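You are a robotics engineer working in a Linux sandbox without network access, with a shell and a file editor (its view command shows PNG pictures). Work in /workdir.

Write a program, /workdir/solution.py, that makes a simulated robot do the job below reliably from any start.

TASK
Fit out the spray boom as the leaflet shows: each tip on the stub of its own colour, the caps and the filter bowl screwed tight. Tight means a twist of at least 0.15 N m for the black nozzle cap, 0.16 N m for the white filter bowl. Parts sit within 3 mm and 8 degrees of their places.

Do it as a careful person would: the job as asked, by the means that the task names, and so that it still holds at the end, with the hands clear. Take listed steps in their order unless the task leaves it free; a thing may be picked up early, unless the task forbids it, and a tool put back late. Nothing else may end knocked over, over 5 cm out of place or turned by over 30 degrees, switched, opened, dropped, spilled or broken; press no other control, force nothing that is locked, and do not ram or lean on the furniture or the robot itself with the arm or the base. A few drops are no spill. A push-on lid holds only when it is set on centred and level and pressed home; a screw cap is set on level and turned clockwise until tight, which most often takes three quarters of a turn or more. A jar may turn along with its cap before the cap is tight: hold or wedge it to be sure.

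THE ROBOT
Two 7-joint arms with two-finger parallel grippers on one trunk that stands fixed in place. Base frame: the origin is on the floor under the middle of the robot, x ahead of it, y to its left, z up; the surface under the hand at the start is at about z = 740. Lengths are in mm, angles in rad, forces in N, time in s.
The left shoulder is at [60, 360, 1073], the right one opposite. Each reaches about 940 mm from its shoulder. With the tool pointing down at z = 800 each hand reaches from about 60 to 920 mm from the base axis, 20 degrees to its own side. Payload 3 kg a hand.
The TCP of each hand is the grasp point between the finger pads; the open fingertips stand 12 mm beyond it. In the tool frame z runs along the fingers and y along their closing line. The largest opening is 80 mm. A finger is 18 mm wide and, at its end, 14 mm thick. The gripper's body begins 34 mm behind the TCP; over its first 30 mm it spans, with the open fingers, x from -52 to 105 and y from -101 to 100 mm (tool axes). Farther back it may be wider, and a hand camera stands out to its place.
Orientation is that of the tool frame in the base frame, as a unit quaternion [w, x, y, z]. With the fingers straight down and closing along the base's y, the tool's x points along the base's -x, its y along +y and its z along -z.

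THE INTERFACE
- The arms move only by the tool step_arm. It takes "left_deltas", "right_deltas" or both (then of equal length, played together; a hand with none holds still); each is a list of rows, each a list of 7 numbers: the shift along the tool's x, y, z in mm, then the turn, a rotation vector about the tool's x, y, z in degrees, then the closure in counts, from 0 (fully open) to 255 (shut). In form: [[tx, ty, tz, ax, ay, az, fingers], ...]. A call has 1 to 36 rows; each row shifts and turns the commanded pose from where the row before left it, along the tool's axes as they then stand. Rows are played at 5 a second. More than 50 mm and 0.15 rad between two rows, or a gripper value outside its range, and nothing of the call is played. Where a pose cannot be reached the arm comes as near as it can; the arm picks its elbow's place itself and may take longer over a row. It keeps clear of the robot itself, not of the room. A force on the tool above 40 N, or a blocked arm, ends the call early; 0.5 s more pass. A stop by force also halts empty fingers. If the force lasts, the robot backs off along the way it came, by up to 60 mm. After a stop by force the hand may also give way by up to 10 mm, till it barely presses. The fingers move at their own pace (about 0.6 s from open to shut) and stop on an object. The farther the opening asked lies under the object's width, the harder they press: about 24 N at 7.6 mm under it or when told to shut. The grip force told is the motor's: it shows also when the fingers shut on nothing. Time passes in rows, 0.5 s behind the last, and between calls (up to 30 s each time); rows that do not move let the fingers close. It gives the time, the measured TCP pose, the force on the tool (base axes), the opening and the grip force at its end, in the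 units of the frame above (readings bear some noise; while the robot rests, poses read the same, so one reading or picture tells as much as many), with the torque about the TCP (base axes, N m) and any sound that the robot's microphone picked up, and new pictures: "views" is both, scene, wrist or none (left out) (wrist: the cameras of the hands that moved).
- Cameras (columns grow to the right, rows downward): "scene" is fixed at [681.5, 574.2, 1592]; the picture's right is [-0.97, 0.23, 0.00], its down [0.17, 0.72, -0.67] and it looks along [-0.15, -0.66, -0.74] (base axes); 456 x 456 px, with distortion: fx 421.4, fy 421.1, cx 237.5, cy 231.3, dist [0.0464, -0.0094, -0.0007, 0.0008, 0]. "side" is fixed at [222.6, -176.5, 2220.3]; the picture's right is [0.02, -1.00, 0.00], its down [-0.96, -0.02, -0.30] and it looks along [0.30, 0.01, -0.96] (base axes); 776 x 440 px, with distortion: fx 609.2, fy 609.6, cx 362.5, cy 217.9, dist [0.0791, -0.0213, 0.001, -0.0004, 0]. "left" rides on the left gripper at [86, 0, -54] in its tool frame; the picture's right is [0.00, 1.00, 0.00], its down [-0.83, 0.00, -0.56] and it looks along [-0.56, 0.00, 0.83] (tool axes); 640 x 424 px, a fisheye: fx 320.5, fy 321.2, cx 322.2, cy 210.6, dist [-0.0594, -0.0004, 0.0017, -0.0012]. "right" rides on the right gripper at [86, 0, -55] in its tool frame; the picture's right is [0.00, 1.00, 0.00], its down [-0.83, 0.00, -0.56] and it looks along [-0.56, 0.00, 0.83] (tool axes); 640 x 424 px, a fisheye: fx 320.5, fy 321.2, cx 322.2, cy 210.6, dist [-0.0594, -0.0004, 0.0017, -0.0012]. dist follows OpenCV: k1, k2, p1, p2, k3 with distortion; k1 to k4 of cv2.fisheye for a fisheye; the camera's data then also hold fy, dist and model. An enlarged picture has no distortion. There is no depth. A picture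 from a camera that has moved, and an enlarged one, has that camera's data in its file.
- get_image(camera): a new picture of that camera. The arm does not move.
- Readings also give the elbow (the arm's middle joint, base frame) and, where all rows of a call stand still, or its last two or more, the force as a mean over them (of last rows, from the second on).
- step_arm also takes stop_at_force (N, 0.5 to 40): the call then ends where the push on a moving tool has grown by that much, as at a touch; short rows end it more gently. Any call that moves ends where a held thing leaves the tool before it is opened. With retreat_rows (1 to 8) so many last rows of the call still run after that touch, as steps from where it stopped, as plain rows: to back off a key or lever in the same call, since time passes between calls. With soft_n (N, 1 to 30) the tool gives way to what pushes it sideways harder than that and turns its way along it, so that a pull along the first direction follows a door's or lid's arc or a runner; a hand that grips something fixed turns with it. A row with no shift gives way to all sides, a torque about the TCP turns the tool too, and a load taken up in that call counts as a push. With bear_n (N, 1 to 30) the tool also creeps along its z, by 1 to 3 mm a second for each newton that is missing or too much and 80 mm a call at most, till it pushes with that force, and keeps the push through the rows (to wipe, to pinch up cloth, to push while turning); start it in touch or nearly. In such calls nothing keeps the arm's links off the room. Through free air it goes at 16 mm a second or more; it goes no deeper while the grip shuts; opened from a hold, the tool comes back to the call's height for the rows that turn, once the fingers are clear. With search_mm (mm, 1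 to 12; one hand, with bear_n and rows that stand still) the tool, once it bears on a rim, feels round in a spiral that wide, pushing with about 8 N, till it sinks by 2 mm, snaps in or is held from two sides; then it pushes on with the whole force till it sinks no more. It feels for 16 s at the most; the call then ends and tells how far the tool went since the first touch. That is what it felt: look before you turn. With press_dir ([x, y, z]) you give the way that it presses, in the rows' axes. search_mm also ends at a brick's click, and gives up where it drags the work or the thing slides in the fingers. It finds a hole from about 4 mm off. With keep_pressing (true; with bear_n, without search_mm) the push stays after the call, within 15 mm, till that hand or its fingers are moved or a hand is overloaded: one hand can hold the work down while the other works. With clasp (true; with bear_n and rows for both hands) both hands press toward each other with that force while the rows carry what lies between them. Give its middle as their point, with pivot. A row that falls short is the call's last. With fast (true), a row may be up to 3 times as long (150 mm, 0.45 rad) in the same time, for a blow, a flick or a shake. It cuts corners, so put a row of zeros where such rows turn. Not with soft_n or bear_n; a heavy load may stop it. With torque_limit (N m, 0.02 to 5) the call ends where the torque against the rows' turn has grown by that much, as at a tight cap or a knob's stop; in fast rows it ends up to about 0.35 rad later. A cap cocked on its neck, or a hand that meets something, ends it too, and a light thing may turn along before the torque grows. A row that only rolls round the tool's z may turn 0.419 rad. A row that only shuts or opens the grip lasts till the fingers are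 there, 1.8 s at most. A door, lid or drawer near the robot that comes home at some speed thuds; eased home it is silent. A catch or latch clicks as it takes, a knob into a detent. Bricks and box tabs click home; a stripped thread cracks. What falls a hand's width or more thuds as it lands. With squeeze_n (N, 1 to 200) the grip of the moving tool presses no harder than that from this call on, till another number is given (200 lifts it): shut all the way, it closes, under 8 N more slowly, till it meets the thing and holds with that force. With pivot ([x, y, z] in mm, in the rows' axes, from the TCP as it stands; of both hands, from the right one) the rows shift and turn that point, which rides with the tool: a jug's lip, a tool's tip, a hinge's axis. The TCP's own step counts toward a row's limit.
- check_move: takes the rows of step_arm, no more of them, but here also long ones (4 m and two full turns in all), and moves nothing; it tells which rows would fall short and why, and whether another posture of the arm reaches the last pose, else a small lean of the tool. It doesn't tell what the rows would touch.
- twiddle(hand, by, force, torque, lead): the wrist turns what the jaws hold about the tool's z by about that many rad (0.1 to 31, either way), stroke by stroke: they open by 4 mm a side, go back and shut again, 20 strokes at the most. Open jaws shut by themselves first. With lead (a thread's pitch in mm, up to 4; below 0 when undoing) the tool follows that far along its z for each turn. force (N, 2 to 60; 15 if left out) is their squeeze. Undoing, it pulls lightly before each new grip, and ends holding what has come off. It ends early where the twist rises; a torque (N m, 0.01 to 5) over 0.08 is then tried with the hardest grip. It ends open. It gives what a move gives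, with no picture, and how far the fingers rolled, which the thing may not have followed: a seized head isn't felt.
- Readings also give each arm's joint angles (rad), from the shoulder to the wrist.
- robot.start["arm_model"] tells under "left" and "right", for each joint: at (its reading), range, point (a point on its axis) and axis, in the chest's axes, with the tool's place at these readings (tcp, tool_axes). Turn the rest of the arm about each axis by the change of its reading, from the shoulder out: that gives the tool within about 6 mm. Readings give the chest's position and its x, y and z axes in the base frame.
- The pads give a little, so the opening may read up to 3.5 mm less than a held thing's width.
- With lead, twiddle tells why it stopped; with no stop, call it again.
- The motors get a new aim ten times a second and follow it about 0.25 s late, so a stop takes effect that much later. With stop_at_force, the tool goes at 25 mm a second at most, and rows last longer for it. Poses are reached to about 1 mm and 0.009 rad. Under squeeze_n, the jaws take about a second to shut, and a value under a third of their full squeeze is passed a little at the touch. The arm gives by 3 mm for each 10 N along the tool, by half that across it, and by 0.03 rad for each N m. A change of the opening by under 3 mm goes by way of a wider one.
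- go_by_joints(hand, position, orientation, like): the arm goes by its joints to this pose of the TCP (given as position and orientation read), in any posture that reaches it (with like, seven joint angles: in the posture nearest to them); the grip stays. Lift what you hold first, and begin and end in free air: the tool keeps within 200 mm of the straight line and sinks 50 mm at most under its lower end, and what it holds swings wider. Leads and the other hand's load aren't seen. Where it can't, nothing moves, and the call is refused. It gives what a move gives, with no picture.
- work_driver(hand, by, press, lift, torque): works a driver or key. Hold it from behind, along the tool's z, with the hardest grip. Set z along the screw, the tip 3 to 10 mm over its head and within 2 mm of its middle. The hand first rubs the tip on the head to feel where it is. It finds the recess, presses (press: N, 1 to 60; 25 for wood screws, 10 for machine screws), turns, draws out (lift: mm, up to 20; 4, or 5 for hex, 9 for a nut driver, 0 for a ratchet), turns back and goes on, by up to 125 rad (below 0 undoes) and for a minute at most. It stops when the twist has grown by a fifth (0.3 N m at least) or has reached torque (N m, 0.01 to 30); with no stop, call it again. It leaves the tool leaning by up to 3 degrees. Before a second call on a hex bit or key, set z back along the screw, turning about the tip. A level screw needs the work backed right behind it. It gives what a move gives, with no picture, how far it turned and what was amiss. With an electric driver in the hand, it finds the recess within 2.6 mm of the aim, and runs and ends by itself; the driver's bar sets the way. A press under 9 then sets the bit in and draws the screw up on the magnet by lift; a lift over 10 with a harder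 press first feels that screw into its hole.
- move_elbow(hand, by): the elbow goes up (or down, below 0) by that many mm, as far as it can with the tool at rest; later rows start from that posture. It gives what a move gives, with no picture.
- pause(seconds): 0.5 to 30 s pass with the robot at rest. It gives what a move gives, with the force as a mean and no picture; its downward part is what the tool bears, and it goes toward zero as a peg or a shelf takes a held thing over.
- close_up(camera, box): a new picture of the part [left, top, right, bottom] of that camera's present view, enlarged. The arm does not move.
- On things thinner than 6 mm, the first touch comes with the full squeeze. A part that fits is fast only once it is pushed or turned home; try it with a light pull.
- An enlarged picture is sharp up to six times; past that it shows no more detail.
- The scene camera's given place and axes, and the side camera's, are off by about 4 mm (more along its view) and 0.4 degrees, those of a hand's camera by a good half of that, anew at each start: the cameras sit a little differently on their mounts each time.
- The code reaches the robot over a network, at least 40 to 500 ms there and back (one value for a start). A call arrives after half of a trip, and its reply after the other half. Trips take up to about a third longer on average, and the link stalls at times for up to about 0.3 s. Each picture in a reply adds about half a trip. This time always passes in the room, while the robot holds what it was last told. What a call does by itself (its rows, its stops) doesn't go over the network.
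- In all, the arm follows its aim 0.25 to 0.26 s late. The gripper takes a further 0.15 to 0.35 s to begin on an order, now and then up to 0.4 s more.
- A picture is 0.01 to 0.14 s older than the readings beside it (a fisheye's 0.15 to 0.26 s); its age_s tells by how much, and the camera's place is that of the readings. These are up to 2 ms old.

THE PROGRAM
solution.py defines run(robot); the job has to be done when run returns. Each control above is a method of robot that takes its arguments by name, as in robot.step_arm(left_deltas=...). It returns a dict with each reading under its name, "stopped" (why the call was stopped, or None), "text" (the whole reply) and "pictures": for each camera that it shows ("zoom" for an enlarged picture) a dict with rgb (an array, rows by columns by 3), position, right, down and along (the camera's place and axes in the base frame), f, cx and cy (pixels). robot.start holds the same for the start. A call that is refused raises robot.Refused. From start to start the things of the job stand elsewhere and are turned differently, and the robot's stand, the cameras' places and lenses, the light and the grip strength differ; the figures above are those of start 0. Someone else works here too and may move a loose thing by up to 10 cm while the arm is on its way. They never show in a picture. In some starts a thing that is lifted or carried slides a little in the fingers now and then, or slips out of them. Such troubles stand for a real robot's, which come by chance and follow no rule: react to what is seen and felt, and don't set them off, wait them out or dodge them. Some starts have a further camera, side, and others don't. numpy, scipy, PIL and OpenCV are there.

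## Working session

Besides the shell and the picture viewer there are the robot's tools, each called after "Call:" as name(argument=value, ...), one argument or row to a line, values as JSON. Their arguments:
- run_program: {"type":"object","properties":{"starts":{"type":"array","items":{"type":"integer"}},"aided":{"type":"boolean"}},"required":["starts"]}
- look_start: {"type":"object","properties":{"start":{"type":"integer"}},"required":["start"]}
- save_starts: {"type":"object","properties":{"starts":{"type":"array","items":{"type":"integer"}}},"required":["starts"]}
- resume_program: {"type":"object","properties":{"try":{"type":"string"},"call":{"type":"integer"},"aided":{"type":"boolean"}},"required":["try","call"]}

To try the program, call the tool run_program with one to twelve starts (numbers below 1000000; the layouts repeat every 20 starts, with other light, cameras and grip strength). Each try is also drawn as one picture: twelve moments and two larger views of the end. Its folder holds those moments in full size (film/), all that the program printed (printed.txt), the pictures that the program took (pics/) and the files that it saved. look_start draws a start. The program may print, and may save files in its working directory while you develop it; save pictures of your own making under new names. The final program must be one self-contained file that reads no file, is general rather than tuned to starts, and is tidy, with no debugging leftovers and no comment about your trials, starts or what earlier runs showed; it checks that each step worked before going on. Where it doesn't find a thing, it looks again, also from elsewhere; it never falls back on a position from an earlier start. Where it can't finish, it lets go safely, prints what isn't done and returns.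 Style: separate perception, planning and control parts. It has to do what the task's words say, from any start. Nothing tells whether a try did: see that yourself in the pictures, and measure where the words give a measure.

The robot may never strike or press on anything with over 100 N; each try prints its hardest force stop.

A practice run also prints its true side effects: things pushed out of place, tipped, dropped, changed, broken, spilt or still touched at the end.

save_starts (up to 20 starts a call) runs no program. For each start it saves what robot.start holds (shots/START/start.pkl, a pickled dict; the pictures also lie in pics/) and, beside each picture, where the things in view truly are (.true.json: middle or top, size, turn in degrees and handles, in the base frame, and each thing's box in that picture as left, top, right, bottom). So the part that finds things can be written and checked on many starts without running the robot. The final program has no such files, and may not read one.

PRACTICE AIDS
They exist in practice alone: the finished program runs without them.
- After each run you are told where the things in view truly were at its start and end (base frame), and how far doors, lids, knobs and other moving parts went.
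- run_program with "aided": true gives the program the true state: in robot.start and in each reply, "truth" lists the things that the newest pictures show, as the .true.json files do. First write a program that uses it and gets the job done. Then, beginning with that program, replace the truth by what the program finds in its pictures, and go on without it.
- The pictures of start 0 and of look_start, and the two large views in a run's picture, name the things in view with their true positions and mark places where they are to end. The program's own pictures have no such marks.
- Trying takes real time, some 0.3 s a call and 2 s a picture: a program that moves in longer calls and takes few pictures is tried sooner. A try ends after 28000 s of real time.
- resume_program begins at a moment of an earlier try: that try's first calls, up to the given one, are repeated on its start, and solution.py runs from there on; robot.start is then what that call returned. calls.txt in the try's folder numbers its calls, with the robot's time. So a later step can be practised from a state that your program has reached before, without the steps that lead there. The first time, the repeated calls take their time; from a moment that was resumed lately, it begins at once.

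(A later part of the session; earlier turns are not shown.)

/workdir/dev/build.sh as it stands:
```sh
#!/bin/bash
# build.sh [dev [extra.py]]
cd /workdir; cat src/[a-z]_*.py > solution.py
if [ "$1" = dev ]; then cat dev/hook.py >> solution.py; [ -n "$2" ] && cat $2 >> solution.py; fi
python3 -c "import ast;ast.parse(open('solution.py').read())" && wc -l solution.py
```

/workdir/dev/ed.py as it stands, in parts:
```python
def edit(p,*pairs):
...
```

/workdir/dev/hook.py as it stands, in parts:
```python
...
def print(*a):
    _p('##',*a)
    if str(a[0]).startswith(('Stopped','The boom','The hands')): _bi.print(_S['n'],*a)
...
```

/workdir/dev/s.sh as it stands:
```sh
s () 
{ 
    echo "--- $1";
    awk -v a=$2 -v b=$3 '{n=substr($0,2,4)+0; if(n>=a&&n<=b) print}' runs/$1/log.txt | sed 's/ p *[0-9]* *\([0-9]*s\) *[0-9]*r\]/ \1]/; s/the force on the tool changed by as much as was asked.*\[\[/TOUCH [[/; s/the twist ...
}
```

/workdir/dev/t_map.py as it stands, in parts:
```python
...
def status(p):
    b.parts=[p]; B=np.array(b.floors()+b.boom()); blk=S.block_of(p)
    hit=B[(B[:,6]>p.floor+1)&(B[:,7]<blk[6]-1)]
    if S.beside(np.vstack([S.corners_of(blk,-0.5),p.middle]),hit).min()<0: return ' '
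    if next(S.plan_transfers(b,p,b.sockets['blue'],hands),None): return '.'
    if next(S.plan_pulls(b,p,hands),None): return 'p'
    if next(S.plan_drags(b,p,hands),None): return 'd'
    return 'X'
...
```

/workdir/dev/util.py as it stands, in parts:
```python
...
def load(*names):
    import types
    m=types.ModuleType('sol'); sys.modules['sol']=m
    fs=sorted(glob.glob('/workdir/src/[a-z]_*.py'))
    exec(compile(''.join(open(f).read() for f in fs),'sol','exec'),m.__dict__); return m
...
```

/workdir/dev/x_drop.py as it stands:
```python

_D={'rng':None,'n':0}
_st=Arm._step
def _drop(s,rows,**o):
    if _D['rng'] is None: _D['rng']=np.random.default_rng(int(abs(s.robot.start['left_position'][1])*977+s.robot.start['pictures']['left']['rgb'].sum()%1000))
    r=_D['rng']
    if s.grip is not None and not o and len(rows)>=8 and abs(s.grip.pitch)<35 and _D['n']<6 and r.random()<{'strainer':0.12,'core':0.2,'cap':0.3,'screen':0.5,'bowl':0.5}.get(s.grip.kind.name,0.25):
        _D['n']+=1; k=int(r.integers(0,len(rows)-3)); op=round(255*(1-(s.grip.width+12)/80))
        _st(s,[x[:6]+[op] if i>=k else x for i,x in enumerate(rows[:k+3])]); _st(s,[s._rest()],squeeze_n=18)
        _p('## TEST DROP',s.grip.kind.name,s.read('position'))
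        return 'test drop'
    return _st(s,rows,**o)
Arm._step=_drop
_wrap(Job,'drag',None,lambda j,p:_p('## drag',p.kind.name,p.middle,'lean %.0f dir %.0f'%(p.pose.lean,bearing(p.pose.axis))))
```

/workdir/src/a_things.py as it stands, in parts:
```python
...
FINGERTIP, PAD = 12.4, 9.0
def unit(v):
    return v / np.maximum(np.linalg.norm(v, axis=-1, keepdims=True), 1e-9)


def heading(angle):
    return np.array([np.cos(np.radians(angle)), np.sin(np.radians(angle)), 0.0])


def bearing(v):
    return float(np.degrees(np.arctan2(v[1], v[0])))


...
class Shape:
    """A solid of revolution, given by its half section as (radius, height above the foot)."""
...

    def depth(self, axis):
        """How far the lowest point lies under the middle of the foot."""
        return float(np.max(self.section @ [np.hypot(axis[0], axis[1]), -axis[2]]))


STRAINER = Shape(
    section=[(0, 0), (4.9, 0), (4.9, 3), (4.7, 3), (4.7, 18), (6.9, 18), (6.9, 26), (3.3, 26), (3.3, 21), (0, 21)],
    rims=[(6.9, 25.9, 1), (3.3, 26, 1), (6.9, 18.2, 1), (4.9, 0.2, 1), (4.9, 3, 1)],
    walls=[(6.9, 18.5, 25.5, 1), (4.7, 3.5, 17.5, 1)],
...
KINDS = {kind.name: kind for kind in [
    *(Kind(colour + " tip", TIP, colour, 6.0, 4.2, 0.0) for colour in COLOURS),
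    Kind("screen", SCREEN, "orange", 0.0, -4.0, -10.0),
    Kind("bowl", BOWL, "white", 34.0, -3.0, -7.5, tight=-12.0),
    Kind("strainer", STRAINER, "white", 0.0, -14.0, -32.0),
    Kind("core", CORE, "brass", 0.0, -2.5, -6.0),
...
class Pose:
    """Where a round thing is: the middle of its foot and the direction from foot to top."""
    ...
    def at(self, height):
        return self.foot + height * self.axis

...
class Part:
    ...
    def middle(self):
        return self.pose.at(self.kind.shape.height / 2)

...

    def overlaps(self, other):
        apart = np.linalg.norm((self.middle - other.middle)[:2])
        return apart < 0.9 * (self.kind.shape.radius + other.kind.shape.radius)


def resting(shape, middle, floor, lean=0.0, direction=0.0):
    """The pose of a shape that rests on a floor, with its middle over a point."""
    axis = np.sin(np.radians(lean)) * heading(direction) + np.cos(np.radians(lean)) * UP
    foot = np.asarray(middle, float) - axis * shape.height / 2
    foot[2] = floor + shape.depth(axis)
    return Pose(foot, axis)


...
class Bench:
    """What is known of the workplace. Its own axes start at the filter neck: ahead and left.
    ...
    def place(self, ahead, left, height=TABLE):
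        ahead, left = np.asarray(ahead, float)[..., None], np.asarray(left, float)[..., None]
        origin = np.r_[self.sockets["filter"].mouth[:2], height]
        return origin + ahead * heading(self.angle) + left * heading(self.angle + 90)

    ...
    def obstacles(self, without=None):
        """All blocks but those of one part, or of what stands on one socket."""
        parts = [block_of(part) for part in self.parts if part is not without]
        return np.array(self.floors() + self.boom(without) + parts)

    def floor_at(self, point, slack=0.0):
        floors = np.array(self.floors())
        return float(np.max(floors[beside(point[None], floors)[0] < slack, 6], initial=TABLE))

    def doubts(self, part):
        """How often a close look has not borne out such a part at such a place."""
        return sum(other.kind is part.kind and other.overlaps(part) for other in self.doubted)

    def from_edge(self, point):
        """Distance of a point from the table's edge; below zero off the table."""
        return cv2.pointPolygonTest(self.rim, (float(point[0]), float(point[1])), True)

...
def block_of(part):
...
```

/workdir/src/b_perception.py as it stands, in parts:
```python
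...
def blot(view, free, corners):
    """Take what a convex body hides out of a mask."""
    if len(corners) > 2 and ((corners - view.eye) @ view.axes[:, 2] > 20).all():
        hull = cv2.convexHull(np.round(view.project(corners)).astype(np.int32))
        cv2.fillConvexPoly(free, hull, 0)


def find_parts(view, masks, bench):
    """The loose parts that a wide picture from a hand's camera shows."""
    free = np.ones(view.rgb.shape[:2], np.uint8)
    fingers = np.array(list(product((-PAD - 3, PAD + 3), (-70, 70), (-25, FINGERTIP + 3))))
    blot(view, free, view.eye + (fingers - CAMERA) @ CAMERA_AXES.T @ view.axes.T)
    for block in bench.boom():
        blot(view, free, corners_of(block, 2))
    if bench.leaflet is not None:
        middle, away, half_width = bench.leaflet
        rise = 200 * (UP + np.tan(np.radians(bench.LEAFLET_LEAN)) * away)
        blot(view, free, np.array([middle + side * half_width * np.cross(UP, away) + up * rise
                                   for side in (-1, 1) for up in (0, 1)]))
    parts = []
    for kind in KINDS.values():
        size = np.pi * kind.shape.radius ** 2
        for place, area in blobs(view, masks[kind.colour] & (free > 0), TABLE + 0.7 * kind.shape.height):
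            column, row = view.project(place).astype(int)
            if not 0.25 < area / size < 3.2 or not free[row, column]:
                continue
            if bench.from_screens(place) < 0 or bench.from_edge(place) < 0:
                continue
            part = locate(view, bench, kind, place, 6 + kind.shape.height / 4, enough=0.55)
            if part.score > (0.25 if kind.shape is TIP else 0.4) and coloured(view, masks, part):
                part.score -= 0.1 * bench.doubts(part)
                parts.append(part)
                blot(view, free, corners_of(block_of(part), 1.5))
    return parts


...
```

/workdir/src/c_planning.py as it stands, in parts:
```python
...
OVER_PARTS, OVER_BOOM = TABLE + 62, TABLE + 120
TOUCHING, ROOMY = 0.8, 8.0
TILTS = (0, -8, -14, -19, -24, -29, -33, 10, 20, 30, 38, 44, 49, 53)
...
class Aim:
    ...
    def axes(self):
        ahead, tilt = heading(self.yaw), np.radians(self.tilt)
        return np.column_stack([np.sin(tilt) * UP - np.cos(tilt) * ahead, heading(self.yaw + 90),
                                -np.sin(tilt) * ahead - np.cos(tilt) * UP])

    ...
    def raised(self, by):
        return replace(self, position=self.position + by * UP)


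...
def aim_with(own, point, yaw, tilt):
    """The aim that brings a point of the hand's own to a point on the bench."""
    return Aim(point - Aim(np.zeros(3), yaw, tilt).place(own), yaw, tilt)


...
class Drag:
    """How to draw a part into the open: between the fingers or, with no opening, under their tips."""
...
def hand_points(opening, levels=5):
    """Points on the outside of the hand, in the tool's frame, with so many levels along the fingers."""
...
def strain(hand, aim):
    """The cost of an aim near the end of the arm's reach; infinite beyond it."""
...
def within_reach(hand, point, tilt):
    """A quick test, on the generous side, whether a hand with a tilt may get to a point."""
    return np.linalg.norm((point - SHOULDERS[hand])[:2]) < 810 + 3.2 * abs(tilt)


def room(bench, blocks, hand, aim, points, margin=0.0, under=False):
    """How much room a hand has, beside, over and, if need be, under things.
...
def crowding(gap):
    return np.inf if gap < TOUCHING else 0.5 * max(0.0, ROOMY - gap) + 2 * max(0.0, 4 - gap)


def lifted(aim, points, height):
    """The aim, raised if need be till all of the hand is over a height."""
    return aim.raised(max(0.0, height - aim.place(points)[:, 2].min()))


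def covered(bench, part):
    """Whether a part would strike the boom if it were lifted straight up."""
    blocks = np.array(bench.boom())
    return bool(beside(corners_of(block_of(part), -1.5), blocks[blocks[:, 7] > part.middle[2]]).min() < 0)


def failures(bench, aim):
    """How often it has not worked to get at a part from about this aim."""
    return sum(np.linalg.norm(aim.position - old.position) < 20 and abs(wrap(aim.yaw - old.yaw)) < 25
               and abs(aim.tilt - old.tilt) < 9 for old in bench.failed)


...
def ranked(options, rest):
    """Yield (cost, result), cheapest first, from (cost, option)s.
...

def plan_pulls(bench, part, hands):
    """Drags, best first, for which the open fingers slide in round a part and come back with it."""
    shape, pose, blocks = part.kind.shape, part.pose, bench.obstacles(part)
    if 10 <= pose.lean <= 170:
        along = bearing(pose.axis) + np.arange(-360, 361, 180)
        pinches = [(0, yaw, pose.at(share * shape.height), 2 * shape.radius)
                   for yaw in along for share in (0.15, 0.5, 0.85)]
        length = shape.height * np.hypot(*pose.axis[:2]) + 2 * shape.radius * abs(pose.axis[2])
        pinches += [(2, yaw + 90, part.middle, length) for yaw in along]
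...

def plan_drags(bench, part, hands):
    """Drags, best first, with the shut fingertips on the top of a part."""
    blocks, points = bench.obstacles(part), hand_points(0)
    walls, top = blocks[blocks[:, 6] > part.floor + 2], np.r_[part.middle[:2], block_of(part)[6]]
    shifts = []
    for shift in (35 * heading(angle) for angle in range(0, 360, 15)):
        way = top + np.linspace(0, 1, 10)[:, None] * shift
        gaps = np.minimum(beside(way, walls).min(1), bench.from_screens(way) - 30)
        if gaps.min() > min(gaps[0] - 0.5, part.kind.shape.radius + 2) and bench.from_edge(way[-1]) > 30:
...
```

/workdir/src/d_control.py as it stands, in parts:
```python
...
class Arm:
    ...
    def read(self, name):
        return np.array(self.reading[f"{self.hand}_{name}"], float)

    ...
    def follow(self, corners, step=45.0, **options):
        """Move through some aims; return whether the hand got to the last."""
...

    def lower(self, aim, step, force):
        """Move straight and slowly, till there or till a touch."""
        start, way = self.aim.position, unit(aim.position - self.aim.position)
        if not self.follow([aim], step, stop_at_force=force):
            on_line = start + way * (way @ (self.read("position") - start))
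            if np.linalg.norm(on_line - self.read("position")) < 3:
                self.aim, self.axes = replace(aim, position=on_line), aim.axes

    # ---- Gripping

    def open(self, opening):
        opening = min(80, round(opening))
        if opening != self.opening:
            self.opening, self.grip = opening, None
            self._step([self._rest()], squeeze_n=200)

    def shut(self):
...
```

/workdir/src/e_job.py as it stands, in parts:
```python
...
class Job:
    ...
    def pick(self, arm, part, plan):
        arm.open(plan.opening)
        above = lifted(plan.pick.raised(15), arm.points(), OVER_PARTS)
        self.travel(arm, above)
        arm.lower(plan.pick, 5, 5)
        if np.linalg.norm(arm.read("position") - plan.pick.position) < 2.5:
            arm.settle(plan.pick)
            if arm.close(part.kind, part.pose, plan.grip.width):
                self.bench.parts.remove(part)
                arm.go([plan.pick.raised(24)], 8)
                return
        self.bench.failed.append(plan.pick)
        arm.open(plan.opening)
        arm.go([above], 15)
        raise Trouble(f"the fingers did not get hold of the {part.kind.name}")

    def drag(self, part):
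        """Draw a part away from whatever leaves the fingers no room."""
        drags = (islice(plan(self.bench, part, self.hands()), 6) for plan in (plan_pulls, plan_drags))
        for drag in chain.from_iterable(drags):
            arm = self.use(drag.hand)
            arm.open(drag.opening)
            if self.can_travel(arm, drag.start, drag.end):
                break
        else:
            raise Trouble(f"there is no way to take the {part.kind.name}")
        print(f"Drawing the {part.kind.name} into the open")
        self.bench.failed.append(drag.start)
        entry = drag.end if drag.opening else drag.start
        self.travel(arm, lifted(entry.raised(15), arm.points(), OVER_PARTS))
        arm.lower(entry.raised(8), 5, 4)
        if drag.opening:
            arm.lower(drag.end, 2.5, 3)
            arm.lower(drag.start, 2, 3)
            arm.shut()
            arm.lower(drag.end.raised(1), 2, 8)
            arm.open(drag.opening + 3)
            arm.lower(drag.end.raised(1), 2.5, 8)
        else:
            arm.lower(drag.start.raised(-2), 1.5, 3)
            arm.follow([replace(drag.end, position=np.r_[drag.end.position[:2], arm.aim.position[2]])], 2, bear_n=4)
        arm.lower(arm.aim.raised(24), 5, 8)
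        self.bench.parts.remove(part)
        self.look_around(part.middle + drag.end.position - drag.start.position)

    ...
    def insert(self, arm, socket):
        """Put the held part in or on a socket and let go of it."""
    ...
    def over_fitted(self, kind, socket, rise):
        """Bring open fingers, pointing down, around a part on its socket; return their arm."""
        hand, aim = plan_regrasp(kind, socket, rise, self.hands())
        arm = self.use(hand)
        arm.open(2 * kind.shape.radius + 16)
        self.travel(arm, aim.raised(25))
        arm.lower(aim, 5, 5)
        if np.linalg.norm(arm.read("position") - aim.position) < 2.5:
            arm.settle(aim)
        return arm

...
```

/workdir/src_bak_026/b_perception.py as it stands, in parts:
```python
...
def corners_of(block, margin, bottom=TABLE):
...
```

View /workdir/dev/m.png

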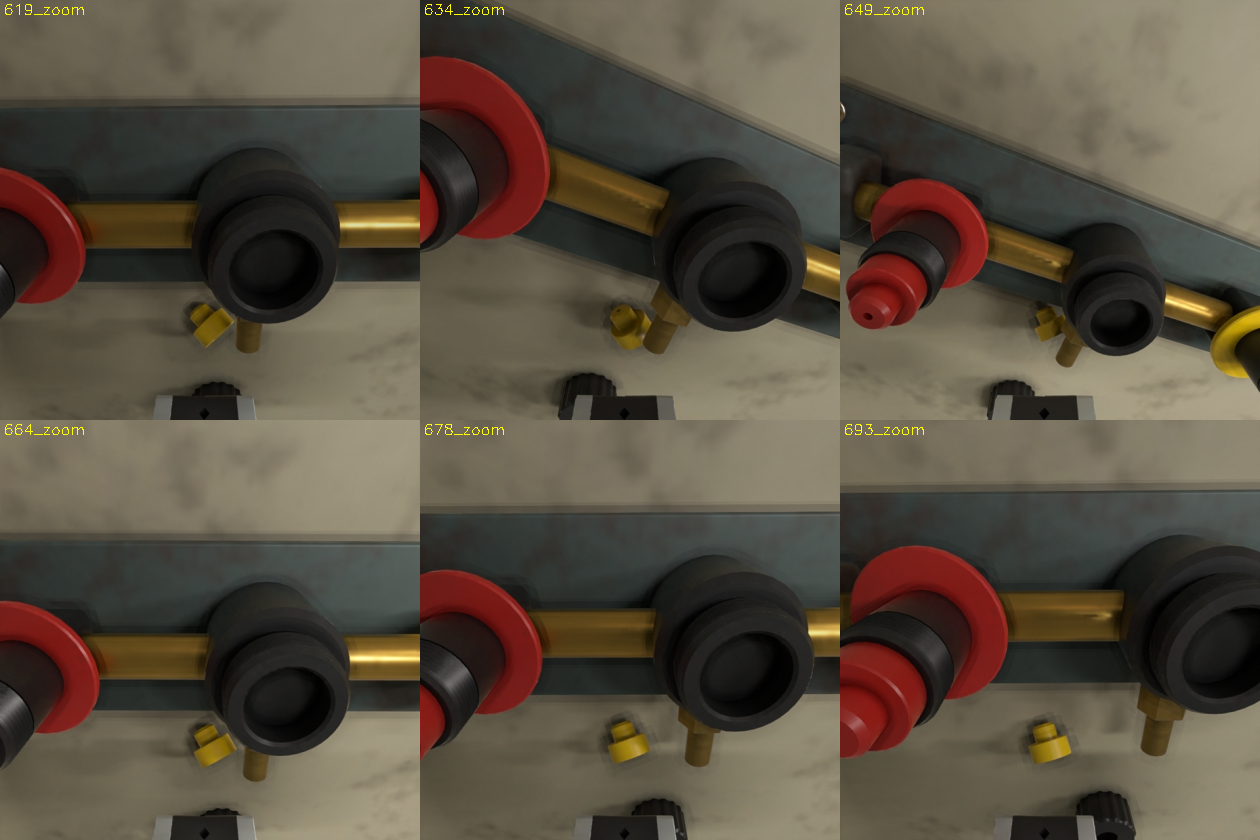

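```bash
cd /workdir; cp -r src src_bak_030; cat > /tmp/e1.py <<'EOF'
import sys; sys.path.insert(0,'/workdir/dev'); from ed import edit
edit('src/a_things.py',
(('''    def depth(self, axis):''','''

STRAINER = Shape('''),
'''    def extent(self, along):
        """How far it reaches from the middle of its foot in a direction, given by its cosine to the axis."""
        return float(np.max(self.section @ [np.sqrt(max(0.0, 1 - along ** 2)), along]))

    def depth(self, axis):
        """How far the lowest point lies under the middle of the foot."""
        return self.extent(-axis[2])
'''))
edit('src/c_planning.py',
(('def plan_pulls(bench, part, hands):','def plan_drags('),
'''def pinches_on(part):
    """The ways to pinch a part from the side, as (cost, yaw, point, width)."""
    shape, pose = part.kind.shape, part.pose
    lying, top = 10 <= pose.lean <= 170, block_of(part)[6]
    for yaw in (bearing(pose.axis) if lying else 0) + np.arange(-420, 421, 10):
        closing = heading(yaw + 90)
        left, right = shape.extent(pose.axis @ closing), shape.extent(-pose.axis @ closing)
        slant = 2 * (pose.axis @ closing) * (pose.axis @ heading(yaw))
        points = [(0, part.middle), (1, np.r_[part.middle[:2], top - 3])]
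        if lying and abs(pose.axis @ closing) < 0.1:
            points += [(0, pose.at(share * shape.height)) for share in (0.15, 0.85)]
        for cost, point in points:
            centred = point + ((left - right) / 2 - (point - pose.foot) @ closing) * closing
            yield cost + 2 * abs(pose.axis @ closing) + 3 * abs(slant), yaw, centred, left + right


def plan_pulls(bench, part, hands):
    """Drags, best first, for which the open fingers slide in round a part and come back with it.

    The fingers go in softly, so they may come up against the boom at the end of their way.
    """
    blocks = bench.obstacles(part)

    def rest(option):
        hand, yaw, tilt, point, own, opening, way = option
        start = aim_with(own, point, yaw, tilt)
        points, cost = hand_points(opening, 13), strain(hand, start)
        start = lifted(start, points, part.floor + 1.5)
        if cost == np.inf or (point - start.position) @ start.axes[:, 2] > FINGERTIP - 1:
            return np.inf, None
        gap, end = room(bench, blocks, hand, start, points, under=True), None
        last = gap
        for distance in range(5, 41, 5):
            step = replace(start, position=start.position + way * distance * heading(yaw))
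            if gap < -GRAZING or bench.from_edge(step.position) < 30 or strain(hand, step) == np.inf:
                break
            beyond = room(bench, blocks, hand, step, points, under=True)
            if beyond < np.clip(last, 0, 2):
                break
            gap, last = min(gap, beyond), beyond
            if distance >= 15 and room(bench, blocks, hand, step, points) > 2:
                end = step
        if end is None:
            return np.inf, None
        cost += (40 - np.linalg.norm(end.position - start.position)) / 6 + 3 * failures(bench, start)
        return cost + crowding(max(gap, TOUCHING)) + 3 * max(0.0, TOUCHING - gap), Drag(hand, opening, start, end)

    options = []
    for hand, (cost, yaw, point, width), tilt, way in product(hands, pinches_on(part), TILTS, (-1, 1)):
        if way * tilt >= 0 and abs(yaw) <= 240 and within_reach(hand, point, tilt):
            cost += hands[hand][1] + abs(yaw) / 120 + abs(tilt) / 25
            options += [(cost + more, (hand, yaw, tilt, point, np.array([way * x, 0, z]), round(width + 5), way))
                        for more, x, z in ((0, 3, 7), (1.5, 7, 10))]
    return (drag for _, drag in ranked(options, rest))


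'''),
('TOUCHING, ROOMY = 0.8, 8.0','GRAZING, TOUCHING, ROOMY = 1.5, 0.8, 8.0'))
EOF
python3 /tmp/e1.py; cat > dev/t_pull.py <<'EOF'
import sys; sys.path.insert(0,'dev')
from util import *
S=load()
def bench(run):
    d,m,parts,_=pickle.load(open(f'runs/{run}/bench.pkl','rb'))
    b=S.Bench({c:m[c] for c in S.COLOURS}); b.sockets['filter'].mouth=m['filter']; b.__dict__.update(d)
    b.boards=[[*x[:7],740] for x in b.boards]
    b.parts=[S.Part(S.KINDS[k],S.Pose(f,a),s) for k,f,a,s in parts if k in('cap','bowl','screen')]
    for s in b.sockets.values():
        if s.name!='filter': s.fitted={S.KINDS['strainer'],S.KINDS['core'],S.KINDS['red tip']}
    return b
A=lambda a:f"{a.position.round().astype(int)} y{a.yaw:.0f} t{a.tilt:.0f}"
hands={'left':(0,0),'right':(0,1)}
for run,k,m,lean,di in [('030_start68','green tip',(584,-455.7),0,0),('030_start68','green tip',(585,-456.7),0,0),('030_start68','green tip',(585,-455),0,0),('030_start61','blue tip',(576.1,-222.4),121,-130),('030_start61','blue tip',(579.7,-194.9),0,0),('030_start71','blue tip',(576,-343),121,132),('030_start68','yellow tip',(645,-277),121,-77),('030_start68','yellow tip',(656,-278),121,-128),('030_start61','strainer',(629.5,103.5),83,98),('030_start63','core',(743.3,-84),90,-47)]:
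    b=bench(run); K=S.KINDS[k]; m=np.array([*m,0.]); p=S.Part(K,S.resting(K.shape,m,b.floor_at(m),lean,di)); b.parts.append(p)
    t=time.time(); rel=(m-b.place(0,0))@np.array([S.heading(b.angle),S.heading(b.angle+90)]).T
    print(run,k,rel,lean,di,'covered',S.covered(b,p))
    import itertools
    for d in itertools.islice(S.plan_pulls(b,p,hands),2): print('   ',d.hand,d.opening,A(d.start),A(d.end),'gap %.1f'%S.room(b,b.obstacles(p),d.hand,d.start,S.hand_points(d.opening,13),under=True))
    print('    %.1fs'%(time.time()-t))
EOF
python3 dev/t_pull.py
```

```text
030_start68 green tip [ -16.29 -195.76] 0 0 covered True
    right 24 [ 574 -456  761] y0 t-19 [ 534 -456  761] y0 t-19 gap 0.5
    right 24 [ 574 -456  761] y0 t-24 [ 534 -456  761] y0 t-24 gap 0.4
    3.7s
030_start68 green tip [ -15.29 -196.76] 0 0 covered True
    right 24 [ 576 -464  759] y40 t-33 [ 546 -490  759] y40 t-33 gap 1.2
    right 24 [ 577 -464  760] y40 t-29 [ 546 -489  760] y40 t-29 gap 1.0
    3.5s
030_start68 green tip [ -15.29 -195.06] 0 0 covered True
    right 24 [ 575 -455  761] y0 t-24 [ 535 -455  761] y0 t-24 gap 0.2
    right 24 [ 574 -455  760] y0 t-29 [ 534 -455  760] y0 t-29 gap -0.3
    3.8s
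030_start61 blue tip [ -24.19 -162.58] 121 -130 covered True
    left 26 [ 566 -222  765] y-170 t20 [ 527 -229  765] y-170 t20 gap 5.7
    right 26 [ 566 -222  765] y190 t20 [ 527 -229  765] y190 t20 gap 5.7
    7.7s
030_start61 blue tip [ -20.58 -135.08] 0 0 covered False
    left 24 [ 568 -195  767] y0 t-33 [ 528 -195  767] y0 t-33 gap 3.6
    right 24 [ 568 -195  767] y0 t-33 [ 528 -195  767] y0 t-33 gap 3.6
    8.3s
030_start71 blue tip [ -24.09 -183.34] 121 132 covered True
    right 27 [ 565 -347  763] y12 t-33 [ 526 -355  763] y12 t-33 gap 6.6
    right 27 [ 570 -345  757] y182 t30 [ 530 -347  757] y182 t30 gap 5.0
    4.7s
030_start68 yellow tip [ 44.92 -17.13] 121 -77 covered False
    right 26 [ 656 -283  759] y-37 t49 [ 668 -292  759] y-37 t49 gap -1.3
    4.7s
030_start68 yellow tip [ 55.92 -18.14] 121 -128 covered False
    right 27 [ 665 -281  756] y-28 t20 [ 679 -288  756] y-28 t20 gap 5.5
    right 27 [ 665 -281  757] y152 t-14 [ 678 -288  757] y152 t-14 gap 4.7
    5.9s
030_start61 strainer [ 29.28 163.31] 83 98 covered False
    left 33 [640 107 757] y18 t30 [678 119 757] y18 t30 gap 5.0
    left 33 [641 107 757] y18 t38 [679 120 757] y18 t38 gap 4.4
    4.6s
030_start63 core [ 43.21 -24.26] 90 -47 covered False
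    4.6s
```

```bash
cd /workdir; grep -E "^(73[7-9]|74[0-9]|75[5-9]|76[0-3]) " runs/030_start61/moves.txt | sed -E 's/\[-?[0-9.]+, -?[0-9.]+, -?[0-9.]+, -?[0-9.]+, -?[0-9.]+, -?[0-9.]+, -?[0-9.]+\] \[[^]]*\]//' | cut -c1-150; echo;  grep -E "^(27[6-9]|28[0-2]|34[8-9]|35[0-6]|36[6-9]|37[0-4]) " runs/030_start61/moves.txt | sed -E 's/\[-?[0-9.]+, -?[0-9.]+, -?[0-9.]+, -?[0-9.]+, -?[0-9.]+, -?[0-9.]+, -?[0-9.]+\] \[[^]]*\]//' | cut -c1-150
```

```text
738 step_arm right 9 [528.3, -195.3, 816.7]  24.1 [-0.01, -0.01, -0.01] 
739 step_arm right 10 [528.3, -195.3, 776.1]  24.1 [-0.01, 0.02, 0.0] 
740 step_arm right 5 [528.9, -195.7, 768.1]  24.1 [-0.03, -0.04, -0.02] 
741 step_arm right 21 [567.5, -195.8, 766.3]  24.1 [-0.02, 0.01, 0.04] 
742 step_arm right 1 [567.5, -195.6, 766.3]  0.1 [-0.02, -0.02, -0.05] 
743 step_arm right 21 [528.3, -195.2, 767.4]  0.1 [0.0, -0.01, 0.02] 
744 step_arm right 1 [528.3, -195.0, 767.4]  26.9 [0.01, -0.02, -0.02] 
745 step_arm right 2 [528.2, -195.0, 768.5]  26.9 [0.0, -0.02, 0.01] 
746 step_arm right 6 [528.1, -195.4, 791.9]  26.9 [0.0, -0.01, 0.01] 
748 step_arm right 10 [490.8, -196.9, 997.7]  26.9 [0.02, 0.01, -0.03] 
756 step_arm right 22 [573.9, -195.6, 814.0]  0.1 [0.0, -0.02, 0.04] 
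757 step_arm right 7 [573.2, -195.8, 785.5]  0.1 [0.04, -0.02, -0.01] 
758 step_arm right 8 [574.0, -196.0, 777.3]  0.1 [0.0, 0.02, 0.02] stopped in row 8 (right hand): the force on the tool changed by as much as was aske
759 step_arm right 19 [544.0, -213.4, 762.8]  0.1 [0.01, 0.0, 0.0] 
760 step_arm right 2 [544.2, -213.3, 763.1]  0.1 [0.01, 0.0, -0.02] 
761 step_arm right 6 [544.4, -213.1, 787.0]  0.1 [0.0, 0.01, 0.04] 
763 step_arm right 21 [507.4, -213.2, 998.0]  0.1 [-0.02, 0.02, 0.03] 

277 step_arm left 16 [636.1, 114.0, 814.3]  0.0 [-0.03, 0.01, -0.01] 
278 step_arm left 9 [636.1, 114.7, 775.2]  0.0 [-0.01, -0.01, 0.02] 
279 step_arm left 8 [636.3, 114.9, 766.5]  0.0 [0.03, 0.02, 0.0] stopped in row 8 (left hand): the force on the tool changed by as much as was asked; 
280 step_arm left 19 [666.2, 132.8, 752.3]  0.0 [0.03, 0.02, 0.02] 
281 step_arm left 2 [666.2, 132.8, 752.3]  0.0 [0.07, -0.01, 0.02] 
282 step_arm left 6 [667.0, 132.7, 774.8]  0.0 [0.0, -0.03, -0.02] 
349 step_arm left 16 [679.5, 121.0, 815.5]  32.1 [0.03, 0.03, 0.01] 
350 step_arm left 12 [679.1, 121.4, 763.8]  32.1 [-0.04, -0.01, -0.04] 
351 step_arm left 5 [679.3, 121.1, 756.0]  32.1 [-0.03, -0.01, -0.01] 
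352 step_arm left 21 [639.9, 110.7, 756.1]  32.1 [0.04, 0.02, 0.0] 
353 step_arm left 1 [640.2, 110.3, 756.6]  25.3 [0.03, -0.01, -0.03] 
354 step_arm left 22 [679.3, 121.3, 756.9]  25.3 [-0.01, 0.01, 0.0] 
355 step_arm left 1 [679.3, 121.2, 757.0]  35.5 [-0.03, -0.01, 0.02] 
356 step_arm left 2 [679.4, 122.6, 757.0]  35.5 [0.01, -0.01, 0.0] 
367 step_arm left 9 [715.8, 133.0, 816.6]  32.4 [-0.02, 0.0, -0.01] 
368 step_arm left 12 [715.7, 133.4, 764.8]  32.4 [0.0, -0.01, 0.02] 
369 step_arm left 5 [715.3, 132.6, 756.3]  32.4 [0.0, -0.02, -0.02] 
370 step_arm left 21 [677.4, 119.9, 755.7]  32.4 [-0.02, -0.01, 0.02] 
371 step_arm left 1 [677.3, 119.6, 755.9]  25.4 [-0.03, 0.01, -0.03] 
372 step_arm left 22 [715.4, 132.8, 756.9]  25.4 [-0.04, 0.0, 0.01] 
373 step_arm left 1 [715.4, 132.7, 756.9]  35.6 [0.02, 0.0, 0.02] 
374 step_arm left 2 [715.4, 132.7, 756.9]  35.6 [0.0, -0.02, 0.03] 
```

```bash
cd /workdir; cp src_bak_030/a_things.py src/; cat > /tmp/e2.py <<'EOF'
import sys; sys.path.insert(0,'/workdir/dev'); from ed import edit
edit('src/a_things.py',
('''    def overlaps(self, other):''',
'''    def skin(self):
        """Points on its outside."""
        shape, sides = self.kind.shape, np.linalg.svd([self.pose.axis])[2][1:]
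        ring = np.array([heading(angle)[:2] for angle in range(0, 360, 5)]) @ sides
        return (self.pose.at(shape.levels[:, None, None]) + shape.girths[:, None, None] * ring).reshape(-1, 3)

    def overlaps(self, other):'''))
edit('src/c_planning.py',
(('def pinches_on(part):','def plan_pulls('),
'''def pinches_on(part):
    """The ways to pinch a part from the side, as (cost, yaw, point, width)."""
    shape, pose, skin = part.kind.shape, part.pose, part.skin()
    lying = 10 <= pose.lean <= 170
    for yaw in (bearing(pose.axis) if lying else 0) + np.arange(-420, 421, 10):
        closing = heading(yaw + 90)
        across, askew = skin @ closing, abs(pose.axis @ closing)
        cost = askew * (2 + 6 * abs(pose.axis @ heading(yaw)))
        points = [(0, part.middle), *((1, np.r_[part.middle[:2], z]) for z in (skin[:, 2].max() - 3, part.floor + 5))]
        if lying and askew < 0.1:
            points += [(0, pose.at(share * shape.height)) for share in (0.15, 0.85)]
        for more, point in points:
            centred = point + ((across.min() + across.max()) / 2 - point @ closing) * closing
            yield cost + more, yaw, centred, np.ptp(across)


def pinches_well(aim, skin):
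    """Whether shutting fingers meet a part with their pads, and not with an edge that would squeeze it out."""
    x, y, z = ((skin - aim.position) @ aim.axes).T
    inset = np.minimum(PAD - np.abs(x), FINGERTIP - z)
    return (inset > 1.5).any() and np.ptp(y[inset > 0]) < np.ptp(y[inset > 1.5]) + 0.3


'''),
('''    blocks = bench.obstacles(part)

    def rest(option):
        hand, yaw, tilt, point, own, opening, way = option''','''    blocks, skin = bench.obstacles(part), part.skin()

    def rest(option):
        hand, yaw, tilt, point, own, opening, way = option'''),
('''(point - start.position) @ start.axes[:, 2] > FINGERTIP - 1:''','''not pinches_well(start, skin):'''))
edit('src/e_job.py',
('''            arm.follow([replace(drag.end, position=np.r_[drag.end.position[:2], arm.aim.position[2]])], 2, bear_n=4)
''','''            arm.follow([arm.aim.raised(-1.5)])
            arm.lower(replace(drag.end, position=np.r_[drag.end.position[:2], arm.aim.position[2]]), 2, 12)
'''))
EOF
python3 /tmp/e2.py; python3 dev/t_pull.py
```

```text
030_start68 green tip [ -16.29 -195.76] 0 0 covered True
    right 24 [ 576 -462  756] y40 t-24 [ 545 -488  756] y40 t-24 gap 0.6
    right 24 [ 574 -456  761] y0 t-19 [ 534 -456  761] y0 t-19 gap 0.5
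    5.7s
030_start68 green tip [ -15.29 -196.76] 0 0 covered True
    right 24 [ 577 -463  756] y40 t-24 [ 546 -489  756] y40 t-24 gap 1.6
    right 24 [ 577 -463  756] y40 t-24 [ 546 -489  756] y40 t-24 gap 1.6
    5.2s
030_start68 green tip [ -15.29 -195.06] 0 0 covered True
    right 24 [ 577 -462  756] y40 t-24 [ 546 -487  756] y40 t-24 gap -0.1
    right 24 [ 577 -462  756] y40 t-24 [ 546 -487  756] y40 t-24 gap -0.1
    6.1s
030_start61 blue tip [ -24.19 -162.58] 121 -130 covered True
    left 26 [ 569 -223  757] y-160 t44 [ 531 -237  757] y-160 t44 gap -0.9
    left 26 [ 569 -223  756] y-160 t49 [ 531 -237  756] y-160 t49 gap -0.8
    11.3s
030_start61 blue tip [ -20.58 -135.08] 0 0 covered False
    left 24 [ 570 -195  764] y-180 t20 [ 530 -195  764] y-180 t20 gap 2.3
    left 24 [ 570 -195  764] y-180 t20 [ 530 -195  764] y-180 t20 gap 2.3
    13.9s
030_start71 blue tip [ -24.09 -183.34] 121 132 covered True
    right 27 [ 570 -345  757] y182 t30 [ 530 -346  757] y182 t30 gap 5.0
    right 27 [ 570 -345  757] y182 t30 [ 530 -346  757] y182 t30 gap 5.0
    5.5s
030_start68 yellow tip [ 44.92 -17.13] 121 -77 covered False
    6.3s
030_start68 yellow tip [ 55.92 -18.14] 121 -128 covered False
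    right 27 [ 665 -279  755] y-18 t10 [ 688 -287  755] y-18 t10 gap 2.0
    right 27 [ 664 -279  755] y162 t-8 [ 688 -287  755] y162 t-8 gap 1.5
    5.6s
030_start61 strainer [ 29.28 163.31] 83 98 covered False
    left 32 [635 106 757] y18 t30 [673 118 757] y18 t30 gap 0.6
    left 32 [635 106 757] y18 t30 [673 118 757] y18 t30 gap 0.6
    5.3s
030_start63 core [ 43.21 -24.26] 90 -47 covered False
    5.4s
```

```bash
cd /workdir; cat > dev/t_cov.py <<'EOF'
import sys; sys.path.insert(0,'dev')
sys.argv,args=sys.argv[:1],sys.argv[1:]
from t_map import *
rng=np.random.default_rng(int(args[1])); T=time.time(); from collections import Counter
C=Counter()
while time.time()-T<float(args[2]):
    if args[0]=='up':
        k=S.KINDS[rng.choice(['strainer','blue tip','blue tip','cap','screen','bowl'])]; lean=0
    else:
        k=S.KINDS[rng.choice(['strainer','blue tip','core','core','cap'])]; lean=rng.choice([k.shape.lying[0]]*2+[0 if k.name!='strainer' else 180])
    a,l=rng.uniform(-50,65)*(1+k.shape.radius/60),rng.uniform(-225,225); m=b.place(a,l); fl=b.floor_at(m)
    if args[0]=='up' and fl>740: continue
    di=rng.uniform(0,360)
    for s in b.sockets.values():
        if s.name!='filter': s.fitted={S.KINDS[n] for n in {'strainer':[],'core':['core'],'blue tip':['red tip'],'cap':['red tip','cap']}.get(k.name,['red tip','cap'])}
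    r=status(S.Part(k,S.resting(k.shape,m,fl,lean,di)))
    if r!=' ': C[k.name,r]+=1
    if r=='X': print(k.name,round(a),round(l),fl,lean,round(di),flush=True)
print(sorted(C.items()))
EOF
export OMP_NUM_THREADS=1 OPENBLAS_NUM_THREADS=1; (python3 dev/t_cov.py up 1 520 > /tmp/c1.txt 2>&1 &); python3 dev/t_cov.py lie 1 520 > /tmp/c2.txt 2>&1; sleep 25; cat /tmp/c1.txt /tmp/c2.txt
```

```text
blue tip 2 191 740.0 0 26
[(('blue tip', '.'), 81), (('blue tip', 'X'), 1), (('blue tip', 'd'), 1), (('blue tip', 'p'), 7), (('bowl', '.'), 31), (('cap', '.'), 37), (('cap', 'p'), 1), (('screen', '.'), 27), (('strainer', '.'), 45), (('strainer', 'p'), 4)]
core 0 165 740.0 90.0 228
core 5 -168 740.0 90.0 80
core 9 194 740.0 90.0 84
core -8 165 740.0 90.0 329
core 8 -181 740.0 90.0 185
core -8 164 740.0 90.0 109
[(('blue tip', '.'), 15), (('blue tip', 'd'), 1), (('blue tip', 'p'), 10), (('cap', '.'), 21), (('cap', 'd'), 1), (('cap', 'p'), 7), (('core', '.'), 39), (('core', 'X'), 6), (('core', 'p'), 27), (('strainer', '.'), 12), (('strainer', 'd'), 1), (('strainer', 'p'), 17)]
```

```bash
cd /workdir; . dev/s.sh; (s 030_start71 135 180; s 030_start72 578 598; s 030_start64 350 368; s 030_start69 283 300; s 030_start61 686 702;  s 030_start60 828 865) | cut -c1-170 | grep -v -e unwi -e unwo
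```

```text
--- 030_start71
[ 136 155s] survey wall -622.0 leaf (array([ 872.59, -121.35,  744.  ]), array([ 1.  , -0.09,  0.  ]), 210.0) boards [[501.0, 173.0, 10.0, 58.0, 98.0, 0.0, 760.0, 740.0],
[ 136 155s]      green tip [ 474.9 -480.8  748.6] 0 0.83
[ 136 155s]      yellow tip [ 531.7 -588.5  748.6] 0 0.85
[ 136 155s]      red tip [ 649.  -635.   748.6] 0 0.83
[ 136 155s]      blue tip [ 607.4 -387.8  748.6] 0 0.82
[ 136 155s]      screen [666.2 318.  762. ] 0 0.87
[ 136 155s]      bowl [ 725.2 -165.5  765. ] 0 0.72
[ 136 155s]      strainer [528.5 -35.4 753. ] 0 0.96
[ 136 155s]      strainer [ 484.  -212.8  753. ] 0 0.95
[ 136 155s]      strainer [714.4 -58.3 753. ] 0 0.76
[ 136 155s]      strainer [750.   87.1 753. ] 0 0.75
[ 136 155s]      core [469.8 192.4 766. ] 0 0.79
[ 136 155s]      core [477.4 147.3 766. ] 0 0.75
[ 136 155s]      core [485.7 101.5 766. ] 0 0.74
[ 136 155s]      core [463.4 238.3 766. ] 0 0.73
[ 136 155s]      cap [ 783.6 -290.2  751. ] 0 0.82
[ 136 155s]      cap [ 678.2 -555.2  751. ] 0 0.75
[ 136 155s]      cap [ 668.7 -434.3  751. ] 0 0.71
[ 136 155s]      cap [ 466.1 -145.2  751. ] 0 0.69
[ 141 176s] sight True right strainer [528.43 -35.21 753.  ] lean 0 dir 0 score 0.75 ERR [ 0.43 -0.21  0.  ] tilt 0 known 18
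[ 142 176s]   plan right direct pick [528.4 -35.2 771.4] yaw 15 tilt 0 op 28 place [599.8 -81.6 829.6] yaw 15 tilt 0
[ 147 187s] ## Trouble: the fingers did not get hold of the strainer
[ 156 201s] sight True right strainer [714.44 -57.07 753.  ] lean 0 dir 0 score 0.75 ERR [-0.56  0.93  0.  ] tilt 0 known 18
[ 157 201s]   plan right direct pick [714.4 -57.1 771.4] yaw 15 tilt 0 op 28 place [599.8 -81.6 829.6] yaw 15 tilt 0
[ 168 218s] ## Trouble: the fingers did not get hold of the strainer
[ 176 230s] sight True right strainer [ 483.64 -212.7   753.  ] lean 0 dir 0 score 0.73 ERR [-0.36  0.3   0.  ] tilt 0 known 18
[ 177 230s]   plan right direct pick [ 483.6 -212.7  771.4] yaw 0 tilt 0 op 28 place [ 600.  -324.7  829.8] yaw 0 tilt 0
--- 030_start72
[ 582 850s] sight True right cap [ 817.74 -541.08  751.  ] lean 0 dir 0 score 0.72  known 6
[ 583 850s]   plan right direct pick [ 817.3 -541.1  761. ] yaw 0 tilt -8 op 45 place [ 649.5 -275.3  830.1] yaw 0 tilt -8
[ 588 861s] ## Trouble: the fingers did not get hold of the cap
[ 596 875s] sight True right cap [ 724.53 -281.99  751.  ] lean 0 dir 0 score 0.72 ERR [ 0.53 -0.99  0.  ] tilt 0 known 6
[ 597 875s]   plan right direct pick [ 724.1 -281.8  761. ] yaw -30 tilt -8 op 45 place [ 649.3 -188.2  830.1] yaw 0 tilt -8
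--- 030_start64
[ 352 483s] sight True left core [726.97 303.84 766.  ] lean 0 dir 0 score 0.73 ERR [-0.03 -0.16  0.  ] tilt 0 known 12
[ 353 483s]   plan left direct pick [727.  303.8 778.4] yaw -75 tilt 0 op 27 place [ 599.9 -137.2  829.7] yaw -30 tilt 0
[ 358 492s] ## Trouble: the fingers did not get hold of the core
[ 366 506s] sight True left core [727.08 303.81 766.  ] lean 0 dir 0 score 0.73 ERR [ 0.08 -0.19  0.  ] tilt 0 known 12
[ 367 506s]   plan left direct pick [727.1 303.8 778.4] yaw 75 tilt 0 op 27 place [ 599.9 -137.2  829.7] yaw -15 tilt 0
--- 030_start69
[ 283 431s] sight True left core [589.73 288.32 766.  ] lean 0 dir 0 score 0.73 ERR [-0.27  0.32  0.  ] tilt 0 known 13
[ 284 431s]   plan left direct pick [589.7 288.3 778.4] yaw 0 tilt 0 op 27 place [600.1  18.2 829.8] yaw -15 tilt 0
[ 291 446s] ## Trouble: the fingers did not get hold of the core
[ 298 461s] sight True left core [594.51 242.59 766.  ] lean 0 dir 0 score 0.71 ERR [0.51 0.59 0.  ] tilt 0 known 13
[ 299 461s]   plan left direct pick [594.5 242.6 778.4] yaw 0 tilt 0 op 27 place [600.1  18.2 829.8] yaw -15 tilt 0
--- 030_start61
[ 690 1052s] ## Trouble: the fingers did not get hold of the blue tip
[ 698 1066s] sight True right blue tip [ 422.07 -112.92  749.5 ] lean 90 dir -158 score 0.69 ERR [0.07 0.08 0.5 ] tilt 90 known 7
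[ 699 1066s]   plan right RELAY pick [ 417.9 -114.6  756.7] yaw 22 tilt -19 op 33 place [431.4  32.1 758. ] yaw 60 tilt 51
--- 030_start60
[ 829 1577s] sight True right bowl [ 692.2  -483.36  761.2 ] lean 90 dir -156 score 0.59  known 1
[ 830 1577s]   plan right RELAY pick [ 693.2 -482.9  764.1] yaw 24 tilt -33 op 56 place [460.8  25.9 765.1] yaw 60 tilt 54
[ 837 1591s]   picked op 41.9 grip [-18.26   0.    15.02] pitch -57.1 elbow [ 286.3 -521.6 1246. ]
[ 840 1597s]   held score 0.62 shift [-2.42 -4.48 -0.45] turn 20.5 
[ 842 1599s]   held score 0.56 shift [-0.52 -0.4  -0.16] turn -5.0 
[ 845 1603s]   held score 0.29 shift [-0.24  0.21  0.  ] turn -2.7 
[ 845 1603s] ## Trouble: the bowl is not clear in the fingers
[ 851 1616s]    stop step_arm stopped in row 8 (right hand): TOUCH [[-0.2, -0.2, -0.2], [-0.3, -0.2, -0.5]]
[ 851 1616s]   let go at [480.6  -96.34 743.35] lean 0.2 F [-0.3 -0.2 -0.5] op 41.8
[ 856 1622s]   looked around [480.6  -96.34 743.35] known 1
[ 859 1625s] ## The bowl is not where it was
[ 862 1628s]   looked around [490.51 -90.69 765.  ] known 1
[ 862 1628s] sight False right bowl [490.51 -90.69 765.  ] lean 0 dir 0 score 0.60  known 1
```

```bash
cd /workdir; m(){ grep -E "^($2) " runs/$1/moves.txt | sed -E 's/\[-?[0-9.]+, -?[0-9.]+, -?[0-9.]+, -?[0-9.]+, -?[0-9.]+, -?[0-9.]+, -?[0-9.]+\] \[[^]]*\]//' | cut -c1-170; echo; }; m 030_start71 "14[3-7]|15[89]|16[0-8]"; m 030_start72 "58[4-8]"; m 030_start64 "35[4-8]";  m 030_start69 "28[5-9]|29[01]"; m 030_start61 "68[6-9]|690"; grep -c "did not get hold" runs/02[3-7]*/log.txt runs/027*/printed.txt | grep -v ":0"
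```

```text
143 step_arm right 1 [515.1, -36.1, 831.4]  28.2 [-0.02, -0.02, 0.01] 
144 step_arm right 6 [527.9, -35.1, 813.0]  28.2 [-0.01, 0.02, -0.01] 
145 step_arm right 10 [530.5, -37.1, 770.8]  28.2 [-0.02, 0.01, 0.04] 
146 step_arm right 2 [530.6, -37.1, 771.0]  28.2 [0.0, 0.02, -0.01] 
147 step_arm right 4 [528.1, -35.9, 813.6]  28.2 [0.06, 0.01, -0.05] 
158 step_arm right 6 [712.9, -56.6, 814.5]  28.2 [0.01, -0.01, 0.01] 
159 step_arm right 10 [713.7, -56.5, 771.8]  28.2 [0.02, 0.01, -0.01] 
160 step_arm right 2 [713.8, -56.7, 770.4]  28.2 [-0.02, 0.03, -0.02] 
161 step_arm right 2 [714.4, -55.9, 771.5]  28.2 [-0.01, -0.02, -0.02] 
162 step_arm right 2 [714.4, -56.0, 771.6]  28.2 [0.0, 0.06, -0.01] 
163 step_arm right 2 [714.4, -56.0, 771.6]  28.2 [0.01, 0.0, -0.01] 
164 step_arm right 2 [714.4, -56.0, 771.6]  28.2 [0.02, 0.03, -0.01] 
165 step_arm right 2 [714.2, -56.4, 770.9]  28.2 [-0.02, 0.02, -0.02] 
166 step_arm right 1 [714.7, -56.9, 770.9]  0.0 [0.01, 0.02, 0.0] 
167 step_arm right 1 [714.7, -56.9, 770.8]  28.1 [0.0, -0.01, -0.04] 
168 step_arm right 4 [712.8, -58.5, 814.7]  28.1 [0.01, 0.0, 0.01] 

584 step_arm right 1 [806.6, -543.0, 821.7]  45.3 [-0.02, -0.01, 0.04] 
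585 step_arm right 7 [817.4, -541.3, 816.5]  45.3 [0.0, 0.01, -0.01] 
586 step_arm right 12 [816.0, -540.2, 763.2]  45.3 [-0.01, 0.01, 0.02] 
587 step_arm right 2 [816.0, -540.2, 763.1]  45.3 [-0.07, 0.02, 0.02] 
588 step_arm right 5 [817.5, -542.0, 817.3]  45.3 [0.02, -0.01, 0.06] 

354 step_arm left 1 [724.9, 309.4, 838.9]  26.8 [0.0, 0.02, -0.04] 
355 step_arm left 6 [728.4, 303.5, 816.0]  26.8 [-0.01, 0.0, 0.0] 
356 step_arm left 9 [729.8, 303.2, 776.5]  26.8 [0.03, 0.03, 0.03] 
357 step_arm left 2 [729.8, 303.3, 776.7]  26.8 [-0.01, -0.01, -0.02] 
358 step_arm left 4 [728.5, 303.0, 814.0]  26.8 [0.03, 0.0, -0.02] 

285 step_arm left 1 [581.8, 288.7, 835.4]  27.0 [0.02, 0.03, 0.0] 
286 step_arm left 6 [589.4, 287.8, 815.0]  27.0 [0.02, 0.04, 0.01] 
287 step_arm left 9 [589.2, 286.8, 777.5]  27.0 [0.02, -0.01, -0.02] 
288 step_arm left 2 [589.5, 288.3, 777.8]  27.0 [-0.02, -0.02, 0.01] 
289 step_arm left 1 [589.5, 288.3, 777.8]  0.1 [0.0, 0.01, -0.01] 
290 step_arm left 1 [589.5, 288.3, 777.8]  26.8 [0.0, -0.01, -0.01] 
291 step_arm left 4 [588.4, 288.1, 814.8]  26.8 [0.02, -0.03, 0.0] 

686 step_arm right 1 [411.0, -116.5, 819.7]  33.4 [-0.02, 0.0, -0.01] 
687 step_arm right 9 [417.5, -115.1, 817.2]  33.4 [0.0, 0.01, -0.01] 
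688 step_arm right 13 [418.7, -114.7, 786.8]  33.4 [-0.01, 0.0, -0.03] right hand out of reach, approached as far as the arm can: row 7 (row 7: joint 6 at its end (1 is a
689 step_arm right 2 [418.4, -114.6, 786.6]  33.4 [-0.01, -0.03, 0.03] 
690 step_arm right 4 [418.2, -114.1, 816.9]  33.4 [0.01, -0.03, -0.05] 

runs/023_start13/log.txt:2
runs/023_start15/log.txt:1
runs/023_start2/log.txt:1
runs/023_start5/log.txt:1
runs/023_start8/log.txt:1
runs/026_start20/log.txt:1
runs/026_start29/log.txt:1
runs/026_start34/log.txt:1
runs/027_start41/printed.txt:3
runs/027_start46/printed.txt:1
runs/027_start55/printed.txt:1
```

```bash
cd /workdir; cat > /tmp/e3.py <<'EOF'
import sys; sys.path.insert(0,'/workdir/dev'); from ed import edit
edit('src/d_control.py',
(('    def lower(self, aim, step, force):','    # ---- Gripping'),
'''    def lower(self, aim, step, force):
        """Move straight and slowly, till there or till a touch; return whether the hand got about there."""
        start, way = self.aim.position, unit(aim.position - self.aim.position)
        if self.follow([aim], step, stop_at_force=force):
            return True
        on_line = start + way * (way @ (self.read("position") - start))
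        if np.linalg.norm(on_line - self.read("position")) < 3:
            self.aim, self.axes = replace(aim, position=on_line), aim.axes
        return bool(np.linalg.norm(self.read("position") - aim.position) < 2.5)

'''))
edit('src/e_job.py',
('''        arm.lower(plan.pick, 5, 5)
        if np.linalg.norm(arm.read("position") - plan.pick.position) < 2.5:
''','''        if arm.lower(plan.pick, 5, 5):
'''),
('''        arm.lower(aim, 5, 5)
        if np.linalg.norm(arm.read("position") - aim.position) < 2.5:
''','''        if arm.lower(aim, 5, 5):
'''))
edit('src/b_perception.py',
('''                part.score -= 0.1 * bench.doubts(part)
                parts.append(part)
                blot(view, free, corners_of(block_of(part), 1.5))
    return parts
''','''                part.score -= 0.1 * bench.doubts(part)
                parts.append(part)
                blot(view, free, corners_of(block_of(part), 1.5))
    return [part for part in parts if bench.doubts(part) < 5]
'''))
s=open('dev/x_drop.py').read()
s=s.replace("k=int(r.integers(0,len(rows)-3));","k=int(r.integers((len(rows)-4)*(r.random()<0.4),len(rows)-3));").replace("*977","*1013")
open('dev/x_drop.py','w').write(s)
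EOF
python3 /tmp/e3.py; dev/build.sh dev dev/x_drop.py; awk 'length>120{print FILENAME": "FNR}' src/*.py
```

```text
2032 solution.py
```

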